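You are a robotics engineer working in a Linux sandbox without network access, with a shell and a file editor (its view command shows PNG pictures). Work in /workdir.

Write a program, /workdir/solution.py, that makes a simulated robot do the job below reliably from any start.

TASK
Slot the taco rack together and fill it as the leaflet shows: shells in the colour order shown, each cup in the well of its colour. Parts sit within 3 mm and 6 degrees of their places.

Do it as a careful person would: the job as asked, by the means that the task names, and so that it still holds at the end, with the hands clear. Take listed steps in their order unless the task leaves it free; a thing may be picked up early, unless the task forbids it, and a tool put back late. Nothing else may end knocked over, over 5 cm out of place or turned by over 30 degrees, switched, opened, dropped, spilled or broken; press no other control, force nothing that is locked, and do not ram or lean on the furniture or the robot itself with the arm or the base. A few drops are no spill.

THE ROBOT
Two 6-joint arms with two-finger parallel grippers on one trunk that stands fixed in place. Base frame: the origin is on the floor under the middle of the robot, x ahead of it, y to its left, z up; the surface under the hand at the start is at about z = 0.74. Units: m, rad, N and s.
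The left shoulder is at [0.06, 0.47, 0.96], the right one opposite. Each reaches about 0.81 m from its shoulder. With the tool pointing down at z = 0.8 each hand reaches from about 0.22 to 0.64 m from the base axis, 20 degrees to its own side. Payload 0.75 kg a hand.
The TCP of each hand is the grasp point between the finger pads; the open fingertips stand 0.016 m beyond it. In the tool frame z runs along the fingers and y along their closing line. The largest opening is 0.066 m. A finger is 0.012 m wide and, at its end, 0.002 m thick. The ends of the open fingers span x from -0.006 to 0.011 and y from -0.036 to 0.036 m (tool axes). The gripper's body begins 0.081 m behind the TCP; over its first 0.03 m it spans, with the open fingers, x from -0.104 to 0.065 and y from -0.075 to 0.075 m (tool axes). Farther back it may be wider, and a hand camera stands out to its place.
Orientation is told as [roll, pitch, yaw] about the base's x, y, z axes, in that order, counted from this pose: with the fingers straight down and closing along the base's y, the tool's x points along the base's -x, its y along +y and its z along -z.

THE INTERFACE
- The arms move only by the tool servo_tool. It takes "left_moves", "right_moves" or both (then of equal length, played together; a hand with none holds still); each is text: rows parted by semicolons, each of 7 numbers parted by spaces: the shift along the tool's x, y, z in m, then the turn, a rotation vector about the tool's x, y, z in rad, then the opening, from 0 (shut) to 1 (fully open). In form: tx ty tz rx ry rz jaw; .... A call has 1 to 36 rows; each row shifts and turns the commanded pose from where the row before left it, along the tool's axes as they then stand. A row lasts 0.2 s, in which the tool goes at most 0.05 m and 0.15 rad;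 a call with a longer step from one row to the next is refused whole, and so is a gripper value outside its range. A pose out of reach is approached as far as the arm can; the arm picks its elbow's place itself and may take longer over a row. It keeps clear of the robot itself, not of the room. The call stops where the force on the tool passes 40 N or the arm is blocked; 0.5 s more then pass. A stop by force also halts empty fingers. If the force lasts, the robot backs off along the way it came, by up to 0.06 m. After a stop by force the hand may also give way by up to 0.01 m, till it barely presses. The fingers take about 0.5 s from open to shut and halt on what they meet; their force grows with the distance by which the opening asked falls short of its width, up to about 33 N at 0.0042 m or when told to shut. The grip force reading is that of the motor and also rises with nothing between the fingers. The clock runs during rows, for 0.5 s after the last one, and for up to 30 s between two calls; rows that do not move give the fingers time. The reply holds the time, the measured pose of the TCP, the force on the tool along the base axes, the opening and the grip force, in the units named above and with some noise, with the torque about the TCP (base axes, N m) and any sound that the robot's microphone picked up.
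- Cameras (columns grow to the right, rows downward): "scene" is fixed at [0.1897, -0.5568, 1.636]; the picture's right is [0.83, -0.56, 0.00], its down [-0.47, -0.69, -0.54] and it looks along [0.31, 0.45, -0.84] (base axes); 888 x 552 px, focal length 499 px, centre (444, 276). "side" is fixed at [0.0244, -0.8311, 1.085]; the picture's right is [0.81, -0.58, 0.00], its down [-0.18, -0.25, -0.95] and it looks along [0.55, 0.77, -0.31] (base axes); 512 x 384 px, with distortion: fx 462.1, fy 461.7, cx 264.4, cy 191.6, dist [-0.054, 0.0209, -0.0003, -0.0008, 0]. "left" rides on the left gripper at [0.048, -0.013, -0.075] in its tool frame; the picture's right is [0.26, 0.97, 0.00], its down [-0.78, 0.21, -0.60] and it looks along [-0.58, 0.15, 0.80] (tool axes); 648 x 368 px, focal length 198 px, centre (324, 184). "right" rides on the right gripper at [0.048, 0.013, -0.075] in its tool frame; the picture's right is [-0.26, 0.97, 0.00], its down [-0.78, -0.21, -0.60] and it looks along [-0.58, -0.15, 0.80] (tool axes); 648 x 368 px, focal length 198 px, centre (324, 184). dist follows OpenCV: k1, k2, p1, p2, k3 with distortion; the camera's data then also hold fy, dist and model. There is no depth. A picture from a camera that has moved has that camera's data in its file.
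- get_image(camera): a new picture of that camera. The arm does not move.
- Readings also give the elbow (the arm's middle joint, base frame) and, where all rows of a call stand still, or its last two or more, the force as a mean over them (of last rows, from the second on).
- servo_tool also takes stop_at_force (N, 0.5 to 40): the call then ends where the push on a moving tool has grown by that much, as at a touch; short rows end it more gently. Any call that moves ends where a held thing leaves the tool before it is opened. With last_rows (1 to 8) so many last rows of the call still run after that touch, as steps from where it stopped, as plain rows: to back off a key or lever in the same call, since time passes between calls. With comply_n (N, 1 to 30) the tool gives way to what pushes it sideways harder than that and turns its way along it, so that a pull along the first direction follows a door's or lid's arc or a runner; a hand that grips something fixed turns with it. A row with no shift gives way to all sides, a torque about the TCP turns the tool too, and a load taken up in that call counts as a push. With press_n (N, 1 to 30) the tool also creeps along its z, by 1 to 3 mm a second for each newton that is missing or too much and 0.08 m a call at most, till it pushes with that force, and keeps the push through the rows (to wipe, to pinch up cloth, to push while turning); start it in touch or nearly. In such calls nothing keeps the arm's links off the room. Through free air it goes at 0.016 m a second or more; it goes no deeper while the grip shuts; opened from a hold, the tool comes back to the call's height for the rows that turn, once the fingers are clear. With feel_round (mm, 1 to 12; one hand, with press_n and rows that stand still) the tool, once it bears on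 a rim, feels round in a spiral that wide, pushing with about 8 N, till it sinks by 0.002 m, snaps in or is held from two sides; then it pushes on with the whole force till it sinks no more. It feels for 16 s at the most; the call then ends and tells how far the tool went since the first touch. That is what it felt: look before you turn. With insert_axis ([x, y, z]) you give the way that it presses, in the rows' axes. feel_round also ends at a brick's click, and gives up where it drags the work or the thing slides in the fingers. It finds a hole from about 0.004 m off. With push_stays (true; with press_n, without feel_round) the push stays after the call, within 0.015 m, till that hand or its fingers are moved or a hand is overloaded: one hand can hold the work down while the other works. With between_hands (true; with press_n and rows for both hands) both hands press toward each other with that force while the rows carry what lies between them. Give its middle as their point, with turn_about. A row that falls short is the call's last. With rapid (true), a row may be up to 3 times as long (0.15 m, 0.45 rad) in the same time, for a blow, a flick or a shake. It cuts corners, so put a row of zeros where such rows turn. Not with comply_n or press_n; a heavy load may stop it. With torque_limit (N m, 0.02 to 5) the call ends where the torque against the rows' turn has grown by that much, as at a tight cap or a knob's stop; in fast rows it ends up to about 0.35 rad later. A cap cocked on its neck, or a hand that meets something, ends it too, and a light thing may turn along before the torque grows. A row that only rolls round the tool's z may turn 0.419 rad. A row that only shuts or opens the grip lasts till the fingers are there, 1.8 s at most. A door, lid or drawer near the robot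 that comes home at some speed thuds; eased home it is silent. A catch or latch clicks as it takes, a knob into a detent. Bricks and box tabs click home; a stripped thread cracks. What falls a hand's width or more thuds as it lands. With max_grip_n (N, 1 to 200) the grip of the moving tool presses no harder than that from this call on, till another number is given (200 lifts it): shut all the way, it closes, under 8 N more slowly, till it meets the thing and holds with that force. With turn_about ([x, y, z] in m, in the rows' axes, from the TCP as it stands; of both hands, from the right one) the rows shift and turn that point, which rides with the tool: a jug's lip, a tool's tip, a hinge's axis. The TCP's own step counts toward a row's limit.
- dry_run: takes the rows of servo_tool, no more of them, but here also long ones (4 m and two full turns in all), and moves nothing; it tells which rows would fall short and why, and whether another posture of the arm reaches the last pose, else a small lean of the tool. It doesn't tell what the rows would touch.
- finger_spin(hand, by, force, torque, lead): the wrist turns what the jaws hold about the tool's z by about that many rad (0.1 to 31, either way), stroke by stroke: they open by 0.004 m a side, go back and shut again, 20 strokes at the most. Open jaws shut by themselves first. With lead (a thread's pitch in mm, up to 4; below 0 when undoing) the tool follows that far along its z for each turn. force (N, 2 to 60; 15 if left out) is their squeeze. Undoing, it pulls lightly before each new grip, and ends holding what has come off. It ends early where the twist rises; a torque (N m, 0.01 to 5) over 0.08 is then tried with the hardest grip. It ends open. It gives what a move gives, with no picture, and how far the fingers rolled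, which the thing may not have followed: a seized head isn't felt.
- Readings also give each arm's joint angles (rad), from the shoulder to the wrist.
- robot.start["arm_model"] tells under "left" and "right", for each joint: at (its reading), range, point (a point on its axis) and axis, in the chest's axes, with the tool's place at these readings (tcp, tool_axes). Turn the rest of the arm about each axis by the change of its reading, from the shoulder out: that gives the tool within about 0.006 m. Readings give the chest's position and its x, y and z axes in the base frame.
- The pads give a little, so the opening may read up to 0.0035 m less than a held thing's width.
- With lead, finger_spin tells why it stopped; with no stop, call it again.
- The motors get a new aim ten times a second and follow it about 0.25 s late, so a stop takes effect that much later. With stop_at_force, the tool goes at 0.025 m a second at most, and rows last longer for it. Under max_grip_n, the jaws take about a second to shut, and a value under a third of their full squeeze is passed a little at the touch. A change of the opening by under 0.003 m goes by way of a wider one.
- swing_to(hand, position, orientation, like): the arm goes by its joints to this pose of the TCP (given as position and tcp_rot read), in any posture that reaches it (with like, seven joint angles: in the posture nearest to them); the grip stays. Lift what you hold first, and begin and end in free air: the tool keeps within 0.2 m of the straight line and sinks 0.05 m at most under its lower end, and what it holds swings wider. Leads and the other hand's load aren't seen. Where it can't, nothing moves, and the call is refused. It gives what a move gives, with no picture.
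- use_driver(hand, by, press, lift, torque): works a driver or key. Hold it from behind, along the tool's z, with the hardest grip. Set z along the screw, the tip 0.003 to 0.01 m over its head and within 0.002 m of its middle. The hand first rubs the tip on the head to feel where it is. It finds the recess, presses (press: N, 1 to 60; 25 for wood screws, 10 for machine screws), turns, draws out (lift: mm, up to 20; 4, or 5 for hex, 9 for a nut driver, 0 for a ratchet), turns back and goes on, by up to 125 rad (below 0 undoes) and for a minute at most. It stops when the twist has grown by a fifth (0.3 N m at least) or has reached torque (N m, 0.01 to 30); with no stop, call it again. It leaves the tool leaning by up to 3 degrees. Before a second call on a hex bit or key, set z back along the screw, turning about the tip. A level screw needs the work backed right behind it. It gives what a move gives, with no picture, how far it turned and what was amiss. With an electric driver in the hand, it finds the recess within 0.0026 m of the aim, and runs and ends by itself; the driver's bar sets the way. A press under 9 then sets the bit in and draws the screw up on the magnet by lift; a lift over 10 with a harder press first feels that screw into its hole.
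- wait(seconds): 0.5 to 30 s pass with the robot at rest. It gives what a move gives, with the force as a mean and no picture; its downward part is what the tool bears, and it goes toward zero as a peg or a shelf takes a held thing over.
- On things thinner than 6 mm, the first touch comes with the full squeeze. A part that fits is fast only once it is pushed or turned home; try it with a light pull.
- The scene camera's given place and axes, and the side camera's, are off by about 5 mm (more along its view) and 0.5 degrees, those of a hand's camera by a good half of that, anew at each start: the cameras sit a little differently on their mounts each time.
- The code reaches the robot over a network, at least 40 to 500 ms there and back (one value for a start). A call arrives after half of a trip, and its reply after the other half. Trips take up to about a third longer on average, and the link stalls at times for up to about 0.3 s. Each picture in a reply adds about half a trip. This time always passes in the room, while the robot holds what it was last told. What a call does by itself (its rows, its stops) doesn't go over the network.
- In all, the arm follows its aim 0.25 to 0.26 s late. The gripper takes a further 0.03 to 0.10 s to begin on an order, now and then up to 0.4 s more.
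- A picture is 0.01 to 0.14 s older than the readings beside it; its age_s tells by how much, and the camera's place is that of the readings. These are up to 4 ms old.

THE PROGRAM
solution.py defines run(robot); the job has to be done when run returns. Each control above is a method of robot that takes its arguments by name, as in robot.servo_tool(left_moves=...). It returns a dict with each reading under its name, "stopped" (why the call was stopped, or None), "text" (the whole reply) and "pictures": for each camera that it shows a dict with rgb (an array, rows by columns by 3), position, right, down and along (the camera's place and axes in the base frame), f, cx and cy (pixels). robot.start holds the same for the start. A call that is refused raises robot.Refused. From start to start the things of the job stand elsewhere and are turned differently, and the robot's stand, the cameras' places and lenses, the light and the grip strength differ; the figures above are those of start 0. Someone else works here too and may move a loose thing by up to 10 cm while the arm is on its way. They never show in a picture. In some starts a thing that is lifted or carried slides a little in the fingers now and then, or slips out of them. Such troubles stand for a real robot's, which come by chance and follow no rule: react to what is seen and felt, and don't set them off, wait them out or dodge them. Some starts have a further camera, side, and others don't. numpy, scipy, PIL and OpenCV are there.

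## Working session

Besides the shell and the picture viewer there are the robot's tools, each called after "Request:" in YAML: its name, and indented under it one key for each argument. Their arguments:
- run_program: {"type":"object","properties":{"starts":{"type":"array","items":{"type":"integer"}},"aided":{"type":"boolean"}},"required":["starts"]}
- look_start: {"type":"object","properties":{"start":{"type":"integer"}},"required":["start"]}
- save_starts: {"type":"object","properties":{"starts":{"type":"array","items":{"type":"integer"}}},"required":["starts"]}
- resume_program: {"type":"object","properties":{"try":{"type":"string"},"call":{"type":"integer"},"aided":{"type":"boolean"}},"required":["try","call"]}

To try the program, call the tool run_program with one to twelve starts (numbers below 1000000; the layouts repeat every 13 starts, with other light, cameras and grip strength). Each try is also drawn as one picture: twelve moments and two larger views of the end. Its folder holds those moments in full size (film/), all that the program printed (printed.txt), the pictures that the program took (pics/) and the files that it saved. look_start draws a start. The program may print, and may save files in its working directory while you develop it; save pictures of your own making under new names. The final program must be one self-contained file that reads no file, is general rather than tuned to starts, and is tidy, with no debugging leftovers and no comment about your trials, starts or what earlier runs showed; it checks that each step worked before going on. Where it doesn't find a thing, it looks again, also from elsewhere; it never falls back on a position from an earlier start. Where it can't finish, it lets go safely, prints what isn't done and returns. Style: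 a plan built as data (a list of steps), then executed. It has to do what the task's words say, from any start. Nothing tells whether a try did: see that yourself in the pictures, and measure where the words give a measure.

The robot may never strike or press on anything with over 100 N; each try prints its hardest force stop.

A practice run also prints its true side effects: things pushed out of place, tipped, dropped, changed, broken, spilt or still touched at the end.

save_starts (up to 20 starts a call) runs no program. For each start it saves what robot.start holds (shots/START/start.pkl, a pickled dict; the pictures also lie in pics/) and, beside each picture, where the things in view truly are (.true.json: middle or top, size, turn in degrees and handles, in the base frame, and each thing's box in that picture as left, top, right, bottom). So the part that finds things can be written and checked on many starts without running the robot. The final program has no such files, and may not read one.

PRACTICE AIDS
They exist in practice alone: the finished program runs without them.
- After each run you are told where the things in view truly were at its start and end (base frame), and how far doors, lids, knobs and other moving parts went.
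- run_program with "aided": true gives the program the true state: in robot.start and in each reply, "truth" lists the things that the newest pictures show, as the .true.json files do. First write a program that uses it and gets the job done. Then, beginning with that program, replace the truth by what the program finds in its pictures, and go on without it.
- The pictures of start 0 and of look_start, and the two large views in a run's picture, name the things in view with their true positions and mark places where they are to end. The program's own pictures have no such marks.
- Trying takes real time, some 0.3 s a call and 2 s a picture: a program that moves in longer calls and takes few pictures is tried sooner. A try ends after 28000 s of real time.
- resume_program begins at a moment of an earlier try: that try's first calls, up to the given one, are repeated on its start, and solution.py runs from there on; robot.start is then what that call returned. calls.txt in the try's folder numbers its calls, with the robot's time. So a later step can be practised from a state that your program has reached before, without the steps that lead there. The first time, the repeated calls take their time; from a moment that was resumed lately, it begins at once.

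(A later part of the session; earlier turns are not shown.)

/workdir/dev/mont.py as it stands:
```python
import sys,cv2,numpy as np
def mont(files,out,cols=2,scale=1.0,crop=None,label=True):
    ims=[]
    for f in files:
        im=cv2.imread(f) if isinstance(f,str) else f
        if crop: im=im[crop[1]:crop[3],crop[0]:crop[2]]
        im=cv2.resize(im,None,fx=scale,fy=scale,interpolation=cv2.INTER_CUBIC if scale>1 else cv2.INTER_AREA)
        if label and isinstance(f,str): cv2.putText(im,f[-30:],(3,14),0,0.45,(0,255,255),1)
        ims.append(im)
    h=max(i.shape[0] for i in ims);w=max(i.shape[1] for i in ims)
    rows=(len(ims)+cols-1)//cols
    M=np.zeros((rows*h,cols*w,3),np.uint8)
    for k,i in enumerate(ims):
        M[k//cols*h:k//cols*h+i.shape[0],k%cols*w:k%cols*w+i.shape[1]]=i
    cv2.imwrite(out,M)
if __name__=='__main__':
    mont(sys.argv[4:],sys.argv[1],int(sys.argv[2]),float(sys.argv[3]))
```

```bash
cd /workdir; sed -n 150,262p dev/src/e_arm.py; ls runs/040_start235/pics/*.png | xargs -n1 basename | head -75 | tr '\n' ' '
```

```text
    def read(self, reply):
        roll, pitch, yaw = reply[self.side + '_tcp_rot']
        self.reading = frame(reply[self.side + '_position'], about(Z, yaw) @ about(Y, pitch) @ about(X, roll) @ DOWN)
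        self.joints = joints_for(self.side, self.reading)
        self.width = reply[self.side + '_width']

    def lose_track(self):
        """Go on from the measured pose, where the robot's commanded pose isn't known."""
        self.aim, self.goal, self.passed, self.on_track = self.reading, self.pose, self.joints, False

    def swing(self, pose):
        """Go to a pose by the joints, through free air; the commanded pose is known again after that."""
        joints = joints_for(self.side, pose) - self.offsets
        aim = tool_at(self.side, joints + lag(joints, 0))
        orientation = Rotation.from_matrix(aim[:3, :3] @ DOWN).as_euler('xyz')
        posture = np.insert(joints * (-self.sign, 1, 1, -self.sign, 1, -self.sign), 2, 0)
        self.read(self.robot.swing_to(hand=self.side, position=aim[:3, 3].tolist(), orientation=orientation.tolist(),
                                      like=posture.tolist()))
        self.aim, self.goal, self.passed, self.bias, self.on_track = aim, pose, joints, np.zeros(6), True

    @property
    def pose(self):
        return tool_at(self.side, self.joints + self.offsets)

    @property
    def bodies(self):
        upper, fore, tool = links_at(self.side, self.joints + self.offsets)
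        return [(LINK, upper), (LINK, fore)] + hand_bodies(self.width, tool)

    def send(self, aims):
        """Command the poses, one a row, and take the readings after them."""
        rows, last = [], self.aim
        for aim in aims:
            step = gap(last, aim)
            count = int(np.ceil(max(norm(step[:3]) / 0.048, norm(step[3:]) / 0.145, 1e-9)))
            for _ in range(count):
                local = (step.reshape(2, 3) @ last[:3, :3]).ravel() / count
                last = nudged(last, step / count)
                rows.append((' '.join(f'{value:.6f}' for value in (*local, self.jaw)), last))
        for first in range(0, len(rows), 36):
            texts, poses = zip(*rows[first:first + 36])
            reply = self.robot.servo_tool(**{self.side + '_moves': ';'.join(texts)})
            self.read(reply)
            self.aim = poses[-1]
            if reply['stopped'] or 'out of reach' in reply['text']:
                self.lose_track()
                raise Trouble(f'the {self.side} arm stopped: {reply["stopped"] or "out of reach"}')

    def follow(self, poses):
        """Go through the poses, leading each joint by its lag."""
        if np.isinf(strain(self.side, np.array(poses[-1:]), spare=1)).any() or not smooth(self.side, poses):
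            raise Trouble(f'the {self.side} arm cannot reach there')
        aims = []
        for pose in poses:
            wanted = joints_for(self.side, nudged(pose, self.bias)) - self.offsets
            moves = abs(wanted - self.passed) > 1.5e-3
            self.way = np.where(moves, np.sign(wanted - self.passed), self.way)
            self.passed = np.where(moves, wanted, self.passed)
            aims.append(tool_at(self.side, wanted + lag(wanted, self.way)))
        self.goal = poses[-1]
        self.send(aims)

    def shift(self, pose, pace=0.02):
        self.follow(line(self.goal, pose, pace))

    def settle(self, pose, tolerance, tries=5):
        """Bring the hand within the tolerance of a pose in free air, each joint set to carry on downward."""
        joints = joints_for(self.side, pose)
        wind_up = WIND_UP * np.where(joints_for(self.side, raised(pose, -0.01)) - joints < -1.5e-3, -1, 1)
        run_in = [tool_at(self.side, joints - wind_up * share) for share in (1, 1, 0.6, 0.3, 0.1, 0)]
        for attempt in range(tries):
            self.follow(line(self.goal, run_in[0], 0.012)[:-1] + run_in)
            miss = gap(self.pose, pose)
            if max(norm(miss[:3] * (1, 1, 0.4)), norm(miss[3:] * (0.05, 0.05, 0.12))) < tolerance * (1 + attempt / 5):
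                return
            self.bias = np.clip(self.bias + (0.8 if attempt == 0 else 0.55) * miss, -BIAS_LIMITS, BIAS_LIMITS)

    def relax(self):
        """Stop pushing sideways on what the hand touches, and press down on it only lightly."""
        pose = raised(self.pose, -1.5 * MM)
        self.passed = joints_for(self.side, nudged(pose, self.bias)) - self.offsets
        self.follow([pose])

    def set_jaws(self, width, wait=True):
        self.jaw = float(np.clip(width / OPEN, 0, 1))
        if wait:
            self.send([self.aim] * 2)

    def close_to(self, width):
        """Shut the jaws, or bring them to rest at about a width: they move in steps, so none must be left to take."""
        for _ in range(4):
            self.set_jaws(width)
            if not 0 < width < OPEN or -0.05 * MM < width - self.width < 0.35 * MM:
                return
            if abs(width - self.width) > MM:
                break
            width = self.width + 0.15 * MM
        raise Trouble(f'the {self.side} jaws do not come to rest')

    def view_from(self, tool):
        return View(tool @ self.mount, self.lens.f, self.lens.centre, self.lens.size, [*pair(FINGERS, OPEN, tool), TRUNK])

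    def look(self):
        reply = self.robot.get_image(camera=self.side)
        data, camera = reply['pictures'][self.side], self.pose @ self.mount
        blockers = [*pair(FINGERS, self.width, self.pose), TRUNK]
        if self.gain is None:
            self.gain = Picture(data, camera, blockers=blockers).table_gain()
        return Picture(data, camera, self.gain, blockers)

    def wobble(self, pose, scale=1.0):
        """How far a pose that this hand's camera sees may be off through the hand's own pose."""
        return freedom(pose, self.pose, [0.7 * MM] * 3 + [0.25 * DEG] * 3) * scale
000_left.png 000_right.png 000_scene.png 000_side.png 003_scene.png 007_left.png 009_left.png 012_left.png 014_left.png 018_left.png 021_left.png 023_left.png 030_right.png 032_right.png 035_right.png 040_right.png 043_right.png 046_right.png 050_right.png 053_scene.png 055_scene.png 058_left.png 060_left.png 067_left.png 077_right.png 079_right.png 086_right.png 097_left.png 099_left.png 106_left.png 109_left.png 116_scene.png 118_right.png 120_right.png 128_right.png 140_right.png 142_right.png 151_right.png 153_right.png 155_right.png 157_right.png 163_right.png 165_left.png 168_left.png 175_left.png 179_right.png 180_right.png 181_left.png 184_right.png 185_left.png 191_right.png 192_left.png 195_right.png 196_left.png 198_right.png 199_left.png 201_right.png 202_left.png 205_right.png 206_left.png 209_right.png 210_left.png 212_right.png 213_left.png 215_right.png 216_left.png 218_right.png 219_left.png 222_right.png 223_left.png 225_right.png 226_left.png 232_right.png 233_left.png 237_left.png xargs: basename: terminated by signal 13
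```

```bash
cd /workdir/dev; python mont.py /tmp/m.png 3 0.9 ../runs/040_start235/pics/{058_left,060_left,067_left,097_left,099_left,106_left,109_left,116_scene,118_right}.png; sed -n 50,125p ../runs/040_start235/calls.txt | tr '\n' ';' | sed 's/servo_tool/S/g;s/get_image/I/g'; echo; for r in ../runs/032_start{147,151,152} ../runs/037_start207; do grep -B4 "STOPPED.*left the tool" $r/notes.txt | cut -c1-150; done
```

```text
50 161.9 s S;51 162.1 s I;52 168.5 s S;53 171.0 s S;54 172.2 s S;55 173.5 s S;56 174.7 s S;57 177.0 s S;58 183.6 s S;59 183.8 s I;60 185.7 s S;61 185.9 s I;62 188.2 s S;63 190.3 s S;64 192.8 s S;65 194.0 s S;66 196.5 s S;67 196.6 s I;68 204.8 s S;69 207.3 s S;70 209.7 s S;71 210.8 s S;72 212.1 s S;73 213.3 s S;74 215.6 s S;75 221.8 s S;76 221.9 s I;77 223.9 s S;78 224.1 s I;79 226.6 s S;80 228.7 s S;81 230.7 s S;82 232.5 s S;83 234.5 s S;84 234.7 s I;85 237.7 s S;86 239.3 s S;87 239.5 s I;88 241.0 s swing_to;89 242.3 s S;90 244.3 s S;91 250.2 s S;92 254.5 s S;93 254.7 s I;94 263.1 s S;95 263.3 s I;96 265.6 s S;97 265.8 s I;98 270.4 s S;99 272.4 s S;100 274.5 s S;101 276.5 s S;102 277.8 s S;103 279.9 s S;104 280.1 s I;105 285.2 s S;106 287.5 s S;107 288.4 s S;108 290.0 s S;109 291.3 s S;110 292.3 s S;111 294.6 s S;112 302.4 s S;113 304.3 s S;114 304.4 s I;115 307.0 s S;116 307.2 s I;117 310.1 s S;118 312.3 s S;119 314.3 s S;120 316.4 s S;121 318.2 s S;122 319.5 s S;123 322.0 s S;124 322.1 s I;125 326.0 s S;
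[76 196s]   fit l green cup merit 0.71 sup 0.80 78 [ 1.7 -0.2 -0. ][-0.   0.   0.1] T[ 2 -6  0] y0 t0
[78 198s]   fit l green cup merit 0.60 sup 0.59 85 [-0.1  0.1  0.1][-0.  0.  0.] T[ 2 -6  0] y0 t0
[80 203s]   settle l 2 [-0.7 -0.1 -0.8][-0.3 -0.2 -0.4] bias [ 0.7 -0.4  2.4][-0.3 -0.1 -0.1]
[82 206s]   shut 54.90 [-0.2  0.7  0.2][-0.1 -0.  -0.1]
[83 208s] STOPPED stopped in row 7 (left hand): the held thing left the tool; the commanded pose is now the measured one
[455 865s]   cand red cup 0.60 [29 17] T[-3 12  0] y-0 t0
[455 865s]   fit r red cup merit 0.51 sup 0.39 63 [-1.4 -5.  -0.2][-0.  -0.   0.1] T[-6  7  0] y-0 t0
[457 870s]   settle r 2 [0.  1.1 0.9][ 0.  -0.1  0. ] bias [1.  1.7 0.6][0.3 0.  0.3]
[459 874s]   shut 53.70 [-1.2  0.7  0.2][-0.   0.1  0.5]
[460 876s] STOPPED stopped in row 7 (right hand): the held thing left the tool; the commanded pose is now the measured one
[544 1053s]   fit l green cup merit 0.74 sup 0.85 78 [-1.1 -0.3 -0. ][-0.  0. -0.] T[-1  1  0] y0 t0
[546 1056s]   fit l green cup merit 0.67 sup 0.67 93 [ 0. -0.  0.][-0.  0. -0.] T[-1  1  0] y0 t0
[549 1062s]   settle l 3 [-0.7  1.  -1.5][ 0.1  0.2 -0.1] bias [ 1.9 -0.7  1.7][-0.3 -0.3  0.1]
[551 1066s]   shut 54.80 [-0.2  0.7  1.2][-0.1  0.1 -0. ]
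[552 1068s] STOPPED stopped in row 7 (left hand): the held thing left the tool; the commanded pose is now the measured one
[95 244s]   fit r green cup merit 0.69 sup 0.76 71 [ 0.1  0.2 -0.1][-0.  -0.  -0.1] T[2 6 0] y-0 t0
[97 246s]   fit r green cup merit 0.67 sup 0.70 100 [-0.3 -0.3 -0.3][-0. -0. -0.] T[1 6 0] y-0 t0
[100 253s]   settle r 3 [-0.6 -0.2 -1.3][-0.3 -0.1  0.1] bias [ 0.6 -1.   1.8][-0.1 -0.1  0.2]
[102 257s]   shut 54.90 [-1.7  0.3  0.3][0.  0.2 0.2]
[103 260s] STOPPED stopped in row 7 (right hand): the held thing left the tool; the commanded pose is now the measured one
--
[117 297s]   fit r green cup merit 0.70 sup 0.77 72 [ 0.6 -1.2  0. ][-0.   0.   0.1] T[-7  0  0] y0 t0
[119 299s]   fit r green cup merit 0.66 sup 0.69 98 [ 0.5  0.1 -0.1][-0.  0. -0.] T[-7 -1  0] y0 t0
[121 303s]   settle r 2 [-0.5  0.6 -0.6][-0.1  0.1  0. ] bias [-0.1  1.7  0.5][ 0.1 -0.   0.1]
[123 307s]   shut 55.00 [-0.9  0.9 -0.7][-0.1 -0.   0.1]
[124 310s] STOPPED stopped in row 7 (right hand): the held thing left the tool; the commanded pose is now the measured one
--
[243 544s]   settle l 3 [-0.8 -0.1 -1.4][0.3 0.1 0. ] bias [ 2.1 -0.1  4.1][ 0.  -0.2  0.3]
[245 547s]   shut 4.00 [-0.4  1.4 -0.8][ 0.4  0.2 -0. ]
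[247 549s]   meas notched rail 1 sup 0.65 sig 1.74 d [-0.1 -0.  -0.1][-0.1 -0.2 -0. ]  T[-6  3  0] y-0 t1 B T[ 4 -7 -1] y1 t0
[247 549s] SET_IN
[248 555s] STOPPED stopped in row 23 (left hand): the held thing left the tool; the commanded pose is now the measured one
```

View /tmp/m.png

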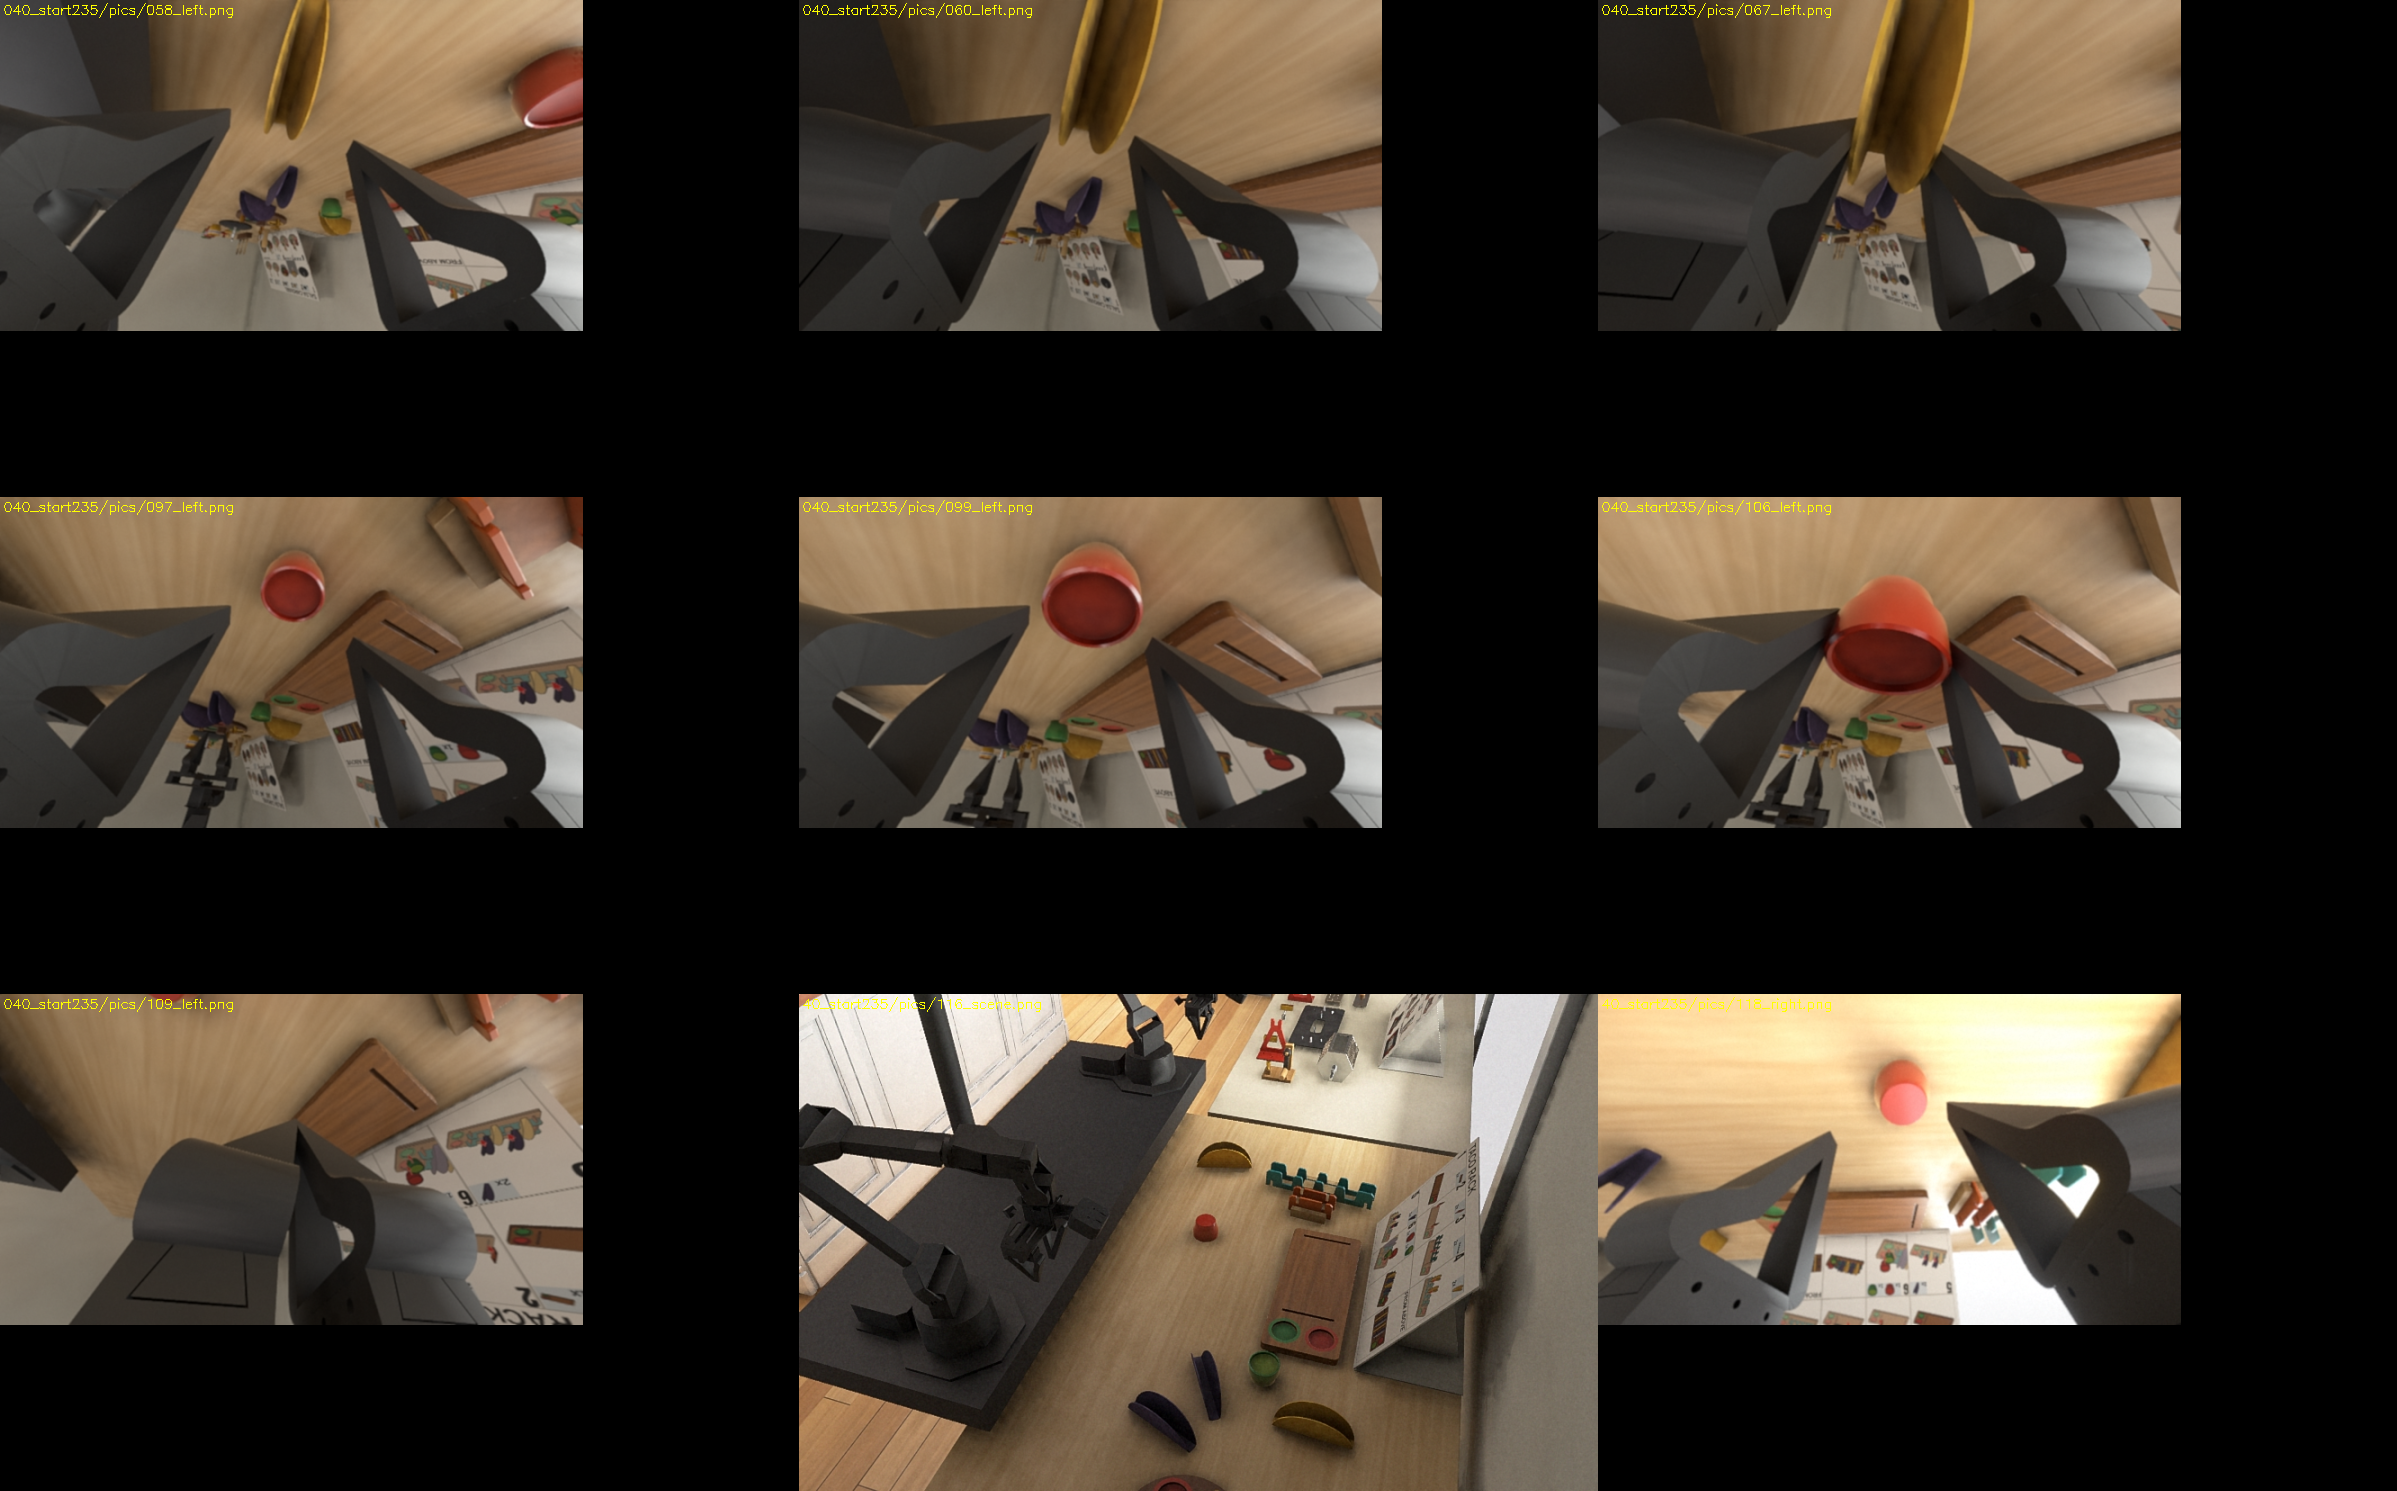

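```bash
cd /workdir/dev; sed -n 1,135p src/g_plan.py; sed -n 28,152p src/a_geo.py | grep -A3 "^def " | grep -v "^--" | grep -E '^def|"""'; sed -n 1,127p src/b_shape.py
```

```text
# ---------------------------------------------------------------- planning

PALM_FLOOR = (Shape(prism(oblong(2, 3), TABLE, TABLE + 0.02)), SAME)
PARKING_COST = 5.0
REGRIP_COST = 3.0
HAUL_COST = 9.0
HAUL_STEPS = 14

Choice = namedtuple('Choice', 'cost side grip tool')
Haul = namedtuple('Haul', 'cost way side pinch steps in_the_way')


def nearness(tools, jaws, bodies):
    """The cost of how near the hand comes to the bodies at tool poses."""
    return (crowding(clearance(carry(tools, finger_points(jaws)), bodies), 0, 6 * MM)
            + crowding(clearance(carry(tools, PALM_POINTS), [*bodies, PALM_FLOOR]), 6 * MM, 22 * MM))


def awkwardness(side, tools, jaws=OPEN, bodies=()):
    """The cost of working at tool poses: the arm's strain there and just above, and the hand's nearness to the bodies."""
    every = tools.reshape(-1, 4, 4)
    costs = np.zeros(len(every))
    for batch in batches(np.arange(len(every)), 3000):
        costs[batch] = strain(side, every[batch])
        able = batch[np.isfinite(costs[batch])]
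        costs[able] += strain(side, raised(every[able], 0.05)) / 3
        if bodies:
            costs[able] += nearness(every[able], jaws, bodies)
    return costs.reshape(tools.shape[:-2])


def taking(side, kind, poses, bodies=()):
    """The cost of taking a thing at poses, for each twin and grip."""
    tools = poses[..., None, None, :, :] @ (kind.twins[:, None] @ kind.grips.tool)
    return awkwardness(side, tools, kind.jaws, bodies) + kind.grips.cost


def leaving(side, kind, poses, bodies=(), neighbours=()):
    """The least cost of leaving a thing at poses, for each grip; neighbours are bodies in the thing's own frame.

    It weighs more than taking, as the hand needs room to make up for how the thing sits in it.
    """
    grips = kind.twins[:, None] @ kind.grips.held
    costs = awkwardness(side, poses[..., None, None, :, :] @ grips, kind.release, bodies)
    if neighbours:
        costs += nearness(STANDING @ grips, kind.release, [(shape, STANDING @ place) for shape, place in neighbours])
    return 1.5 * costs.min(-2)


def best_carry(kind, start, end, bodies):
    """The arm and the grip that best take a thing from one pose to another."""
    choices = []
    for side in SHOULDERS:
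        costs = taking(side, kind, start, bodies) + leaving(side, kind, end, bodies)
        twin, grip = np.unravel_index(costs.argmin(), costs.shape)
        choices.append(Choice(costs.min(), side, grip, kind.twins[twin] @ kind.grips.tool[grip]))
    return min(choices, key=lambda choice: choice.cost)


def handiness(thing, pose, bodies=()):
    """The least cost of taking a thing at a pose."""
    return min(taking(side, thing.kind, pose, bodies).min() for side in SHOULDERS)


def best_stopover(kind, start, end, poses, bodies):
    """(cost, pose) of the best of the poses to put a thing down at on its way; it may change hands there.

    With no end given, it is only to be out of the way and easy to take again.
    """
    fetching = {side: taking(side, kind, start, bodies).min(0) for side in SHOULDERS}
    setting = {side: leaving(side, kind, end, bodies) if end is not None else 0 for side in SHOULDERS}

    def costs(poses, bodies):
        return (np.min([(fetching[side] + leaving(side, kind, poses, bodies)).min(-1) for side in SHOULDERS], 0)
                + np.min([(taking(side, kind, poses, bodies).min(-2) + setting[side]).min(-1) for side in SHOULDERS], 0)
                + 5 * np.linalg.norm(poses[:, :3, 3] - start[:3, 3], axis=1))

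    hopes, best = costs(poses, ()), (np.inf, None)
    for batch in np.array_split(np.argsort(hopes), len(poses) // 12 + 1)[:20]:
        if not len(batch) or hopes[batch[0]] >= best[0]:
            break
        best = cheapest([best, *zip(costs(poses[batch], bodies), poses[batch])])
    return best


def remoteness(kind, pose):
    """How far the nearer arm must stretch to take a thing with the fingers tilted most."""
    tools = pose @ kind.twins @ kind.grips.tool[-1]
    return min(np.linalg.norm(wrist_of(side, tools), axis=-1).min() for side in SHOULDERS)


def best_tug(thing, bodies):
    """(cost, side, tug) of the tug that best brings a shell toward where it can be taken."""
    kind, pose, options = thing.kind, thing.pose, []
    for side, tug in itertools.product(SHOULDERS, SHELL_TUGS):
        after = pose @ tug.after
        cost = tug.cost + awkwardness(side, pose @ tug.way, tug.jaws, bodies).max() / 2
        if np.isfinite(cost):
            gain = remoteness(kind, pose) - remoteness(kind, after)
            cost += min(handiness(thing, after, bodies), 50 - gain / 0.002 if gain > 0.003 else np.inf)
            cost += crowding(clearance(carry(after, kind.points), bodies[len(FURNITURE):]), 3 * MM, 0.025)
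        options.append((cost, side, tug))
    return cheapest(options)


def building_effort(stations, seats, things, bodies=()):
    """The cost of filling the seats with the board at each station; the worse of two like parts counts."""
    total = np.zeros(len(stations))
    for seat in seats:
        able, kind, costs = np.isfinite(total), seat.kind, []
        rack = [(other.kind.shape, inverse(seat.place) @ other.place) for other in SEATS[:SEATS.index(seat)]]
        setting = {side: leaving(side, kind, stations[able] @ seat.place, bodies, rack) for side in SHOULDERS}
        for thing in (thing for thing in things if thing.kind is kind):
            nearer = min(SHOULDERS, key=lambda side: norm(thing.pose[:3, 3] - SHOULDERS[side]))
            fetching = {side: taking(side, kind, thing.pose).min(0) for side in SHOULDERS}
            if kind.stands:
                by_stopover = min(handiness(thing, thing.pose), 20) + PARKING_COST + 2 + kind.grips.cost
                fetching = {side: np.minimum(fetching[side], by_stopover + PARKING_COST * (side != nearer))
                            for side in SHOULDERS}
            costs.append(np.min([(fetching[side] + setting[side]).min(-1) for side in SHOULDERS], 0))
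        total[able] += np.max(costs, 0)
    return total


def room_round_board(poses, points):
    """How far the points stay from the board's outline, for each pose of the board."""
    views, points = inverse(poses).reshape(-1, 4, 4), np.c_[points, np.ones(len(points))].T
    rooms = np.zeros(len(views))
    for batch in batches(np.arange(len(views)), 300):
        rooms[batch] = np.maximum(*(abs(views[batch, axis] @ points) - BOARD_SIZE[axis] / 2 for axis in (0, 1))).min(1)
    return rooms.reshape(poses.shape[:-2])


def about(axis, angles):
    """The rotation matrices about a unit axis, for an angle or an array of them."""
def turn_of(rotation):
    """The rotation vector of a rotation matrix."""
def frame(position=(0, 0, 0), rotation=SAME[:3, :3]):
    """A pose, or an array of poses."""
def flat(x, y, z, yaw):
def inverse(poses):
def carry(poses, points):
    """Points as a pose places them, or as each of an array of poses does."""
def nudged(pose, step):
    """The pose shifted by step[:3] and turned by step[3:] about its own origin, in world axes."""
def raised(pose, height):
def gap(start, end):
    """The step that nudges start onto end."""
def between(start, end, share):
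def yaw_of(pose):
def lean_of(pose):
def wrap(angle, period=2 * np.pi):
def unit(vectors):
def norm(vector):
def passed_on(slack, body, other):
    """The steps that another body takes along with a body; slack holds that one's steps as columns."""
def freedom(body, pivot, sizes):
    """The slack of a body that comes of shifts and turns of given sizes in the pivot's frame."""
def turned(slack, pose):
    """A slack that is told in the axes of a pose, in the axes that the pose is told in."""
def firmness_of(slack):
    """The inverse of a slack's covariance."""
def slack_of(spread):
    """The slack that has a given covariance."""
def cheapest(options):
    """Of tuples that begin with a cost, the cheapest."""
def batches(items, size):
def grid(x_range, y_range, pitch):
def excess(value, limit, scale):
    """A cost that grows with the square of how far the value passes the limit."""
def crowding(room, least, ample):
    """A cost that sets in below ample room, rises steeply toward the least, and is endless beyond that."""


# ---------------------------------------------------------------- shapes

COMPASS = unit(np.array([way for way in itertools.product((-1, 0, 1), repeat=3) if any(way)], float))


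class Shape:
    """A solid as polygons, with marks spaced along the edges that a camera can make out.

    A mark holds a point, the edge's direction, the normals of the faces on its two sides,
    the way out of its colour, and whether it shows even where it is no silhouette.
    """

    def __init__(self, faces, tone=None, lines=(), spacing=1.5 * MM, creases=True):
        faces = [np.asarray(face, float) for face in faces]
        normals = [unit(np.cross(face, np.roll(face, -1, 0)).sum(0)) for face in faces]
        self.colour = tone
        self.corners = np.unique(np.vstack(faces or [np.zeros(3)]).round(6), axis=0)
        self.triangles = np.array([face[[0, i, i + 1]] for face in faces for i in range(1, len(face) - 1)])
        self.fans = np.array([len(face) - 2 for face in faces])
        self.normals = np.array(normals)
        self.radius = np.linalg.norm(self.corners, axis=1).max()
        self.bounds = np.vstack([COMPASS, *normals[:8]])
        self.extents = (self.corners @ self.bounds.T).max(0)
        sides = {}
        for face, normal in zip(faces, normals):
            for a, b in zip(face, np.roll(face, -1, 0)):
                key = tuple(sorted((tuple(a.round(6)), tuple(b.round(6)))))
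                sides.setdefault(key, []).append(normal)
        edges = [(a, b, n[0], n[1], unit(n[0] + n[1]), creases and n[0] @ n[1] < 0.5, tone, False)
                 for (a, b), n in sides.items() if tone and len(n) == 2 and n[0] @ n[1] < 0.99999]
        edges += [(a, b, normal, normal, out, True, colour, True) for a, b, normal, out, colour in lines]
        marks = []
        for a, b, *rest in edges:
            a, b = np.array(a), np.array(b)
            count = max(1, int(round(norm(b - a) / spacing)))
            marks += [(a + (b - a) * (i + 0.5) / count, (b - a) / count, *rest) for i in range(count)]
        columns = [np.array(column) for column in zip(*marks)] or [np.zeros((0, 3))] * 5 + [np.zeros(0, bool)] * 3
        self.point, self.along, self.left, self.right, self.out, self.crease, self.tone, self.painted = columns


def prism(outline, low, high, axes=(X, Y, Z)):
    """The faces of an anticlockwise outline drawn out along the third axis."""
    under, over = (np.c_[outline, np.full(len(outline), level)] @ np.array(axes) for level in (low, high))
    walls = [[under[i - 1], under[i], over[i], over[i - 1]] for i in range(len(outline))]
    return [under[::-1], over] + walls


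def plate(half, tone):
    """A flat part on edge, from the right half of its outline in mm; its origin is mid-bottom."""
    outline = np.vstack([half, np.array(half)[::-1] * [-1, 1]]) * MM
    return Shape(prism(outline, -PLATE / 2, PLATE / 2, (X, Z, -Y)), tone)


def skin(rings):
    """The faces that join rings of points, each anticlockwise seen from the next."""
    faces = [[a[i - 1], a[i], b[i], b[i - 1]] for a, b in zip(rings, rings[1:]) for i in range(len(a))]
    return faces + [rings[0][::-1], rings[-1]]


def circle(radius, centre=(0, 0), count=48):
    angles = np.arange(count) * 2 * np.pi / count
    return np.c_[np.cos(angles), np.sin(angles)] * radius + centre


def oblong(length, width, centre=(0, 0)):
    return np.array([(1, -1), (1, 1), (-1, 1), (-1, -1)]) * (length / 2, width / 2) + centre


def at_height(outline, height):
    return np.c_[outline, np.full(len(outline), height)]


def drawn(outline, height, tone):
    """The lines round a level patch of one colour."""
    points = at_height(outline, height)
    return [(a, b, Z, unit(np.cross(b - a, Z)), tone) for a, b in zip(points, np.roll(points, -1, 0))]


def hidden(eye, points, bodies, slack=1.2 * MM):
    """Which points lie behind one of the bodies, given as (shape, pose), seen from the eye."""
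    rays = points - eye
    lengths = np.linalg.norm(rays, axis=1)
    rays = rays / lengths[:, None]
    covered = np.zeros(len(points), bool)
    for shape, pose in bodies:
        centre = pose[:3, 3] - eye
        near = np.flatnonzero(~covered & (centre @ centre - (rays @ centre) ** 2 < shape.radius ** 2))
        if not len(near):
            continue
        local_eye = carry(inverse(pose), eye)
        firsts = np.cumsum(shape.fans) - shape.fans
        depths = ((shape.triangles[firsts, 0] - local_eye) * shape.normals).sum(1)
        front = depths < 0
        if not front.any():
            continue
        local = rays[near] @ pose[:3, :3]
        corners = shape.triangles[np.repeat(front, shape.fans)] - local_eye
        signs = [local @ np.cross(corners[:, i - 1], corners[:, i]).T > 0 for i in range(3)]
        inside = ((signs[0] == signs[1]) & (signs[1] == signs[2])).astype(np.uint8)
        inside = np.add.reduceat(inside, np.cumsum(shape.fans[front]) - shape.fans[front], axis=1) % 2 == 1
        slopes = np.minimum(local @ shape.normals[front].T, -1e-9)
        covered[near] = (inside & (depths[front] / slopes < lengths[near, None] - slack)).any(1)
    return covered


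def clearance(points, bodies, ample=0.05):
    """About how far each set of points (the last but one axis) stays from the bodies, up to an ample distance."""
    sets = points.reshape(-1, *points.shape[-2:])
    coordinates = np.swapaxes(sets, 1, 2).copy()
    low, high, least = coordinates.min(2), coordinates.max(2), np.full(len(sets), ample)
    for shape, pose in bodies:
        bounds = shape.bounds @ pose[:3, :3].T
        extents = (shape.extents + bounds @ pose[:3, 3])[:, None]
        at_least = (np.maximum(bounds, 0) @ low.T + np.minimum(bounds, 0) @ high.T - extents).max(0)
        for batch in batches(np.flatnonzero(at_least < least), 40):
            rooms = (bounds @ sets[batch].reshape(-1, 3).T - extents).max(0)
            least[batch] = np.minimum(least[batch], rooms.reshape(len(batch), -1).min(1))
    return least.reshape(points.shape[:-2])


def spread_over(shape, spacing=0.012):
    """Points on a shape's edges, about the spacing apart."""
    shares = np.linspace(0, 1, 30)[:, None, None, None]
    points = (shape.triangles * shares + np.roll(shape.triangles, 1, 1) * (1 - shares)).reshape(-1, 3)
    return points[np.unique(np.floor(points / spacing), axis=0, return_index=True)[1]]
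```

```bash
cd /workdir/dev; sed -n 1,135p src/e_arm.py; cat s.sh res.sh
```

```text
# ---------------------------------------------------------------- the arms

SHOULDERS = {'left': np.array([0.06, 0.47, 0.96]), 'right': np.array([0.06, -0.47, 0.96])}
UPPER_ARM, FOREARM, HAND, CRANK = 0.30585, 0.300, 0.1997, 0.1962
JOINT_LOW = np.array([-2.9, -1.7, 0.1, -2.1, 0.27, -2.85])
JOINT_HIGH = np.array([2.9, 1.14, 3.0, 2.1, 2.12, 2.85])
JOINT_ROOM = np.array([0.2, 0.2, 0.1, 0.8, 0.33, 1.0])
REACH = 0.578
NEAREST, LEDGE = 0.222, 0.865  # the least x of the TCP while it is below the trunk's ledge
OPEN = 0.066
DOWN = np.diag([-1.0, 1.0, -1.0])
WIND_UP = np.array([5, 14, 8, 6, 6, 6]) * 1e-3
BIAS_LIMITS = np.array([0.015] * 3 + [0.03] * 3)
OFFSET_SIZES = np.array([0.02, 0.015, 0.015, 0.04, 0.04, 0.08])


class Trouble(Exception):
    """Something did not go as it should."""


def links_at(side, joints):
    """The poses of the upper arm, the forearm and the tool, each with z along it."""
    upper = frame(SHOULDERS[side], about(Z, joints[0]) @ about(Y, joints[1] + CRANK))
    fore = upper @ frame(Z * UPPER_ARM, about(Y, joints[2] - CRANK))
    hand = fore @ frame(Z * FOREARM, about(Z, joints[3]) @ about(Y, joints[4]) @ about(Z, joints[5]))
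    return upper, fore, hand @ frame(Z * HAND)


def tool_at(side, joints):
    return links_at(side, joints)[2]


def wrist_of(side, tools):
    return tools[..., :3, 3] - HAND * tools[..., :3, 2] - SHOULDERS[side]


def joints_for(side, tools):
    x, y, z = np.moveaxis(wrist_of(side, tools), -1, 0)
    bend = np.arccos(np.clip((x * x + y * y + z * z - UPPER_ARM ** 2 - FOREARM ** 2) / (2 * UPPER_ARM * FOREARM), -1, 1))
    swing = np.arctan2(y, x)
    lift = np.arctan2(np.hypot(x, y), z) - np.arctan2(FOREARM * np.sin(bend), UPPER_ARM + FOREARM * np.cos(bend))
    hand = about(Y, -lift - bend) @ about(Z, -swing) @ tools[..., :3, :3]
    return np.stack([swing, lift - CRANK, bend + CRANK, np.arctan2(hand[..., 1, 2], hand[..., 0, 2]),
                     np.arccos(np.clip(hand[..., 2, 2], -1, 1)), np.arctan2(hand[..., 2, 1], -hand[..., 2, 0])], -1)


def strain(side, tools, spare=0.0):
    """How awkward poses are for the arm; endless where it can't take them, even with the spare share of its margins."""
    stretch = np.linalg.norm(wrist_of(side, tools), axis=-1)
    costs, near = np.full(stretch.shape, np.inf), stretch < REACH + 0.01 * spare
    joints = joints_for(side, tools[near])
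    rooms = np.minimum(joints - JOINT_LOW, JOINT_HIGH - joints)
    off_trunk = np.maximum(tools[near][:, 0, 3] - NEAREST, tools[near][:, 2, 3] - LEDGE)
    costs[near] = (crowding(REACH - stretch[near], -0.01 * spare, 0.03) + crowding(off_trunk, -0.01 * spare, 0.02)
                   + crowding(rooms, -0.07 * spare, JOINT_ROOM).sum(-1))
    return costs


def smooth(side, poses):
    """Whether the arm can go through the poses with no joint having to jump."""
    return abs(np.diff(joints_for(side, np.array(poses)), axis=0)).max(initial=0) < 0.4


def within_reach(side, tool):
    """The pose, drawn toward the shoulder as far as the arm's length asks."""
    wrist = wrist_of(side, tool)
    over = norm(wrist[:2]) - np.sqrt(max((REACH - MM) ** 2 - wrist[2] ** 2, 0))
    return frame(np.r_[-unit(wrist[:2]) * max(over, 0), 0]) @ tool


def lag(joints, way):
    """How far each joint's aim must lead it, against weight and friction, when it turns that way."""
    out = UPPER_ARM * np.sin(joints[1] + CRANK) + FOREARM * np.sin(joints[1] + joints[2])
    return (np.array([0, 1.5 - 43 * out, -4, 0, 0, 0]) + way * np.array([2, 2 + 27 * out, 6.7, 3.3, 3, 2])) * 1e-3


def pointing(position, heading, tilt=0.0):
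    """A tool pose with the camera behind it, looking along the heading, and the fingers tilted that way."""
    return frame(position, about(Z, heading) @ about(Y, -tilt) @ DOWN)


def twist_and_lean(side, tool):
    """The tool's turn about the vertical, counted round from the arm's bearing, and its lean within that."""
    rotation = tool[:3, :3] @ DOWN
    wrist = wrist_of(side, tool)
    bearing = np.arctan2(wrist[1], wrist[0])
    twist = bearing + wrap(np.arctan2(rotation[1, 0] - rotation[0, 1], rotation[0, 0] + rotation[1, 1]) - bearing)
    return np.r_[twist, turn_of(about(Z, -twist) @ rotation)]


def shares(count):
    """Shares of a way that start and end gently."""
    return (1 - np.cos(np.pi * np.arange(1, count + 1) / count)) / 2


def line(start, end, pace=0.02):
    """Poses on the straight way between two, with at most about pace metres from one to the next."""
    step = gap(start, end)
    count = int(np.ceil(1.5 * max(norm(step[:3]), 0.3 * norm(step[3:]), 1e-6) / pace))
    return [nudged(start, step * share) for share in shares(count)]


def steady_line(start, end, pace):
    """Poses on the straight way between two, evenly spaced."""
    step = gap(start, end)
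    count = int(np.ceil(max(norm(step[:3]), 0.15 * norm(step[3:]), 1e-6) / pace))
    return [nudged(start, step * (index + 1) / count) for index in range(count)]


def route(side, start, end, pace=0.03):
    """Poses on a way that stays within reach and unwinds the wrist; what is upright at both ends stays so."""
    ends = np.array([np.r_[(wrist_of(side, tool) + SHOULDERS[side])[:2], tool[2, 3], twist_and_lean(side, tool)]
                     for tool in (start, end)])
    step = ends[1] - ends[0]
    length = max(norm(step[:3]), norm(end[:3, 3] - start[:3, 3]), 0.3 * norm(step[3:]), 1e-6)
    poses = []
    for share in shares(int(np.ceil(1.5 * length / pace))):
        x, y, z, twist, *lean = ends[0] + step * share
        rotation = about(Z, twist) @ turn(lean) @ DOWN
        poses.append(within_reach(side, frame((x + HAND * rotation[0, 2], y + HAND * rotation[1, 2], z), rotation)))
    return poses


def joint_route(side, start, end, pace=0.08):
    """Poses on the way on which all joints turn evenly."""
    first, last = joints_for(side, np.array([start, end]))
    count = int(np.ceil(1.5 * max(*abs(last - first) * (1.6, 1.6, 1.2, 1, 1, 0.8), 1e-6) / pace))
    return [tool_at(side, first + (last - first) * share) for share in shares(count)]


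def drawn_mount(side):
    s = 1 if side == 'left' else -1
    return camera_pose({'position': (0.0482, -0.0126 * s, -0.0745), 'right': (0.2560 * s, 0.9667, 0),
#!/bin/bash
# s.sh RUN from to [all]: short notes
awk -F'[][ ]' -v a=$2 -v b=$3 '$2>=a && $2<=b' /workdir/runs/$1/notes.txt | { [ -n "$4" ] && cat || grep -v "settle\|  fit"; } | sed 's/ d \[[^]]*\]\[[^]]*\]//; s/ B T.*//; s/ [0-9]*s\]/]/; s/  */ /g; s/ bias.*//' | cut -c1-130
#!/bin/bash
# res.sh RUN CALL [STOP_AFTER text] [extra files]: build a solution that resumes from a checkpoint
cd /workdir/dev
python - "$1" "$2" "$3" > /tmp/resume.py <<'P'
import pickle,sys,base64
d=pickle.load(open('/workdir/runs/%s/checks.pkl'%sys.argv[1],'rb'))[int(sys.argv[2])]
print('import base64\nRESUME = pickle.loads(base64.b64decode(%r))'%base64.b64encode(d))
if sys.argv[3]: print('STOP_AFTER = %r'%sys.argv[3])
P
shift; shift; shift; ./build.sh /tmp/resume.py "$@"
```

```bash
cd /workdir/dev; export OMP_NUM_THREADS=1 OPENBLAS_NUM_THREADS=1; cat > e040.txt <<'E'
230 | 331 -106 84 | 339 -30 -96 314 -254 -96 | 296 -139 84 356 -145 84 | 329 -118 -96 334 -66 -96 319 -218 -96 323 -167 -96 | 380 18 0 | 310 25 0
231 | 407 -50 137 | 351 2 137 517 -152 137 | 413 -97 -43 454 -53 -43 | 488 -125 -43 378 -23 137 415 -57 137 451 -91 137 | 337 64 0 | 290 12 0
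232 | 334 -63 73 | 357 11 -107 290 -205 -107 | 296 -88 73 352 -106 73 | 332 -74 -108 346 -25 -107 301 -169 72 316 -121 73 | 406 49 0 | 339 70 0
233 | 369 -154 -107 | 411 -12 -107 347 -229 -107 | 407 -129 -106 350 -111 -106 | 372 -143 -106 357 -191 -107 400 -49 73 386 -97 -107 | 299 -266 0 | 366 -286 0
234 | 365 -80 -100 | 352 -155 -100 392 67 -100 | 402 -49 -100 342 -39 -100 | 368 -70 80 357 -116 80 385 31 80 376 -18 -100 | 308 -199 0 | 377 -211 0
235 | 311 -54 -89 | 308 96 -89 313 -130 -89 | 281 -18 -89 341 -16 -89 | 310 -42 92 309 9 92 309 57 -88 311 -91 92 | 279 -182 0 | 347 -175 0
236 | 405 -50 170 | 329 -36 170 552 -76 170 | 445 -27 170 435 -86 170 | 417 -50 -10 367 -43 -11 514 -69 170 465 -61 170 | 286 7 0 | 274 -61 0
237 | 359 -137 -109 | 334 -212 -109 406 2 -109 | 399 -114 -109 341 -95 -109 | 361 -127 71 345 -175 -109 393 -34 -108 378 -80 -109 | 284 -247 0 | 351 -270 0
239 | 459 -133 -66 | 397 3 114 490 -203 114 | 471 -87 -65 416 -112 -66 | 455 -123 -66 475 -169 -66 414 -32 -65 432 -78 115 | 480 -264 0 | 544 -235 0
E
python endchk.py e040.txt; grep -n "def viewpoints" -A22 src/g_plan.py; grep -n "def clear_way" -A25 src/g_plan.py; grep -n "def cheapest" -A4 src/a_geo.py;  grep -n "def yaw_of" -A4 src/a_geo.py; grep -n "candidates\|\.lost" src/*.py hook.py ps.py | cut -c1-110
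```

```text
230 worst raw 1.7 refined 1.7 angle 0 | f0.3 f0.3 r0.5 r0.8 s0.9 s1.7 s1.7 s0.7 g0.6 c0.4 | bays [3, 4, 1, 2]
231 worst raw 1.1 refined 1.3 angle 0 | f0.5 f0.7 r0.2 r0.9 s1.0 s1.1 s0.7 s1.3 g0.9 c0.4 | bays [1, 4, 3, 2]
232 worst raw 1.7 refined 1.5 angle 1 | f0.5 f0.3 r1.5 r0.7 s1.1 s0.8 s0.2 s0.3 g0.3 c0.1 | bays [3, 4, 1, 2]
233 worst raw 1.9 refined 1.6 angle 1 | f1.0 f1.2 r1.6 r0.2 s0.5 s0.9 s1.5 s1.5 g1.2 c1.2 | bays [3, 4, 1, 2]
234 worst raw 2.7 refined 2.4 angle 0 | f0.4 f0.2 r0.5 r0.4 s1.4 s2.4 s1.3 s1.5 g0.7 c1.2 | bays [3, 4, 1, 2]
235 worst raw 7.0 refined 6.4 angle 1 | f0.8 f0.7 r1.5 r1.1 s0.7 s1.6 s0.9 s1.6 g0.8 c6.4 | bays [3, 2, 1, 4]
236 worst raw 2.2 refined 1.8 angle 1 | f0.7 f0.2 r1.5 r0.5 s1.8 s0.2 s0.8 s0.7 g0.9 c1.2 | bays [3, 4, 1, 2]
237 worst raw 2.9 refined 2.0 angle 1 | f1.6 f1.7 r0.9 r1.4 s1.0 s1.1 s2.0 s0.3 g1.0 c0.7 | bays [3, 4, 1, 2]
239 worst raw 2.3 refined 1.6 angle 1 | f0.3 f0.5 r0.5 r0.6 s1.1 s0.8 s1.6 s1.4 g0.2 c0.4 | bays [3, 4, 1, 2]
225:def viewpoints(arm, target, distances, twists, elevations=(22, 32, 45, 60), sights=(12,)):
226-    """Tool poses from which the hand's camera sees a point, at the sight's angle over the line of the fingers."""
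227-    away = target - SHOULDERS[arm.side]
228-    return np.array([pointing(target, np.arctan2(away[1], away[0]) + swing * DEG, (90 - elevation - sight) * DEG)
229-                     @ frame(rotation=about(Z, twist * DEG))
230-                     @ frame(-arm.mount[:3, 3] - distance * about(Y, -sight * DEG) @ Z)
231-                     for swing, elevation, distance, twist, sight
232-                     in itertools.product(range(-60, 61, 20), elevations, distances, twists, sights)])
233-
234-
235-def hand_points(width):
236-    return np.vstack([finger_points(width), PALM_POINTS])
237-
238-
239-def clear_way(side, start, end, points, bodies, routes, margin=0.022):
240-    """The lowest way between two tool poses that keeps the points, which ride with the tool, clear; or None."""
241-    for height, router in itertools.product(np.arange(min(start[2, 3], end[2, 3]), TABLE + 0.36, 0.02), routes):
242-        ends = [within_reach(side, raised(pose, height - pose[2, 3])) if height > pose[2, 3] else pose
243-                for pose in (start, end)]
244-        middle = router(side, *ends)
245-        way = line(start, ends[0], 0.03) + middle + line(ends[1], end, 0.025)
246-        if (np.isfinite(strain(side, np.array(way), spare=1)).all() and smooth(side, way)
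247-                and clearance(carry(np.array([ends[0]] + middle), points), bodies).min() > margin):
239:def clear_way(side, start, end, points, bodies, routes, margin=0.022):
240-    """The lowest way between two tool poses that keeps the points, which ride with the tool, clear; or None."""
241-    for height, router in itertools.product(np.arange(min(start[2, 3], end[2, 3]), TABLE + 0.36, 0.02), routes):
242-        ends = [within_reach(side, raised(pose, height - pose[2, 3])) if height > pose[2, 3] else pose
243-                for pose in (start, end)]
244-        middle = router(side, *ends)
245-        way = line(start, ends[0], 0.03) + middle + line(ends[1], end, 0.025)
246-        if (np.isfinite(strain(side, np.array(way), spare=1)).all() and smooth(side, way)
247-                and clearance(carry(np.array([ends[0]] + middle), points), bodies).min() > margin):
248-            return way
249-    return None
131:def cheapest(options):
132-    """Of tuples that begin with a cost, the cheapest."""
133-    return min(options, key=lambda option: option[0])
134-
135-
85:def yaw_of(pose):
86-    return np.arctan2(pose[..., 1, 0], pose[..., 0, 0])
87-
88-
89-def lean_of(pose):
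src/f_things.py:62:        self.kind, self.place, self.bearer, self.lost = kind, place, bearer, bearer is None
src/h_bench.py:49:        return [thing for thing in self.things if thing.lost and thing not in self.bystander
src/h_bench.py:138:    def candidates(self, picture, thing, region=REGION):
src/h_bench.py:141:        others = [other.body for other in self.things if not other.root.lost and other.root
src/h_bench.py:155:        known = [other.body for other in self.things if not other.root.lost and other.root 
src/h_bench.py:175:        needed, seen = needed or self.missing(), {thing.kind: [] for thing in self.things i
src/h_bench.py:176:        if not any(thing.lost for thing in needed):
src/h_bench.py:180:                missing = [thing for thing in self.things if thing.lost and thing.kind is k
src/h_bench.py:182:                    found += self.candidates(picture, missing[0])
src/h_bench.py:187:                        thing.place, thing.lost = pose, False
src/h_bench.py:188:            if not any(thing.lost for thing in needed):
src/h_bench.py:191:        raise Trouble('not found: ' + ', '.join(thing.kind.name for thing in needed if thin
src/h_bench.py:206:            guesses = [pose for _, pose in self.candidates(picture, thing, nearby) if self.
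src/h_bench.py:210:            thing.lost = True
src/h_bench.py:337:            thing.lost = thing.bearer is None and thing is not self.board
src/i_job.py:380:                load.lost = True
hook.py:97:spy_on(Bench, 'candidates', lambda r, _, job, pic, th, *a: note('  cand', th.kind.name, ' | '.join(
hook.py:131:        things=[(t.place, ref(t.bearer), t.lost) for t in job.things], filled={k: ref(t) for k, t 
hook.py:137:    for t, (p, b, l) in zip(job.things, d['things']): t.place, t.bearer, t.lost = p, ref(b), l
ps.py:57:    for t,s in zip([j.board,j.holder,j.bystanders[1]],(b,h,l)): t.place,t.lost=s.place,False
ps.py:58:    j.bystanders[0].place,j.bystanders[0].lost=flat(*np.array(TT[n%13])/100,TABLE,0),False
ps.py:60:    for t,s in zip(j.parts[4:],sh+[x.place for x in p[8:]]): t.place,t.lost=s,False
```

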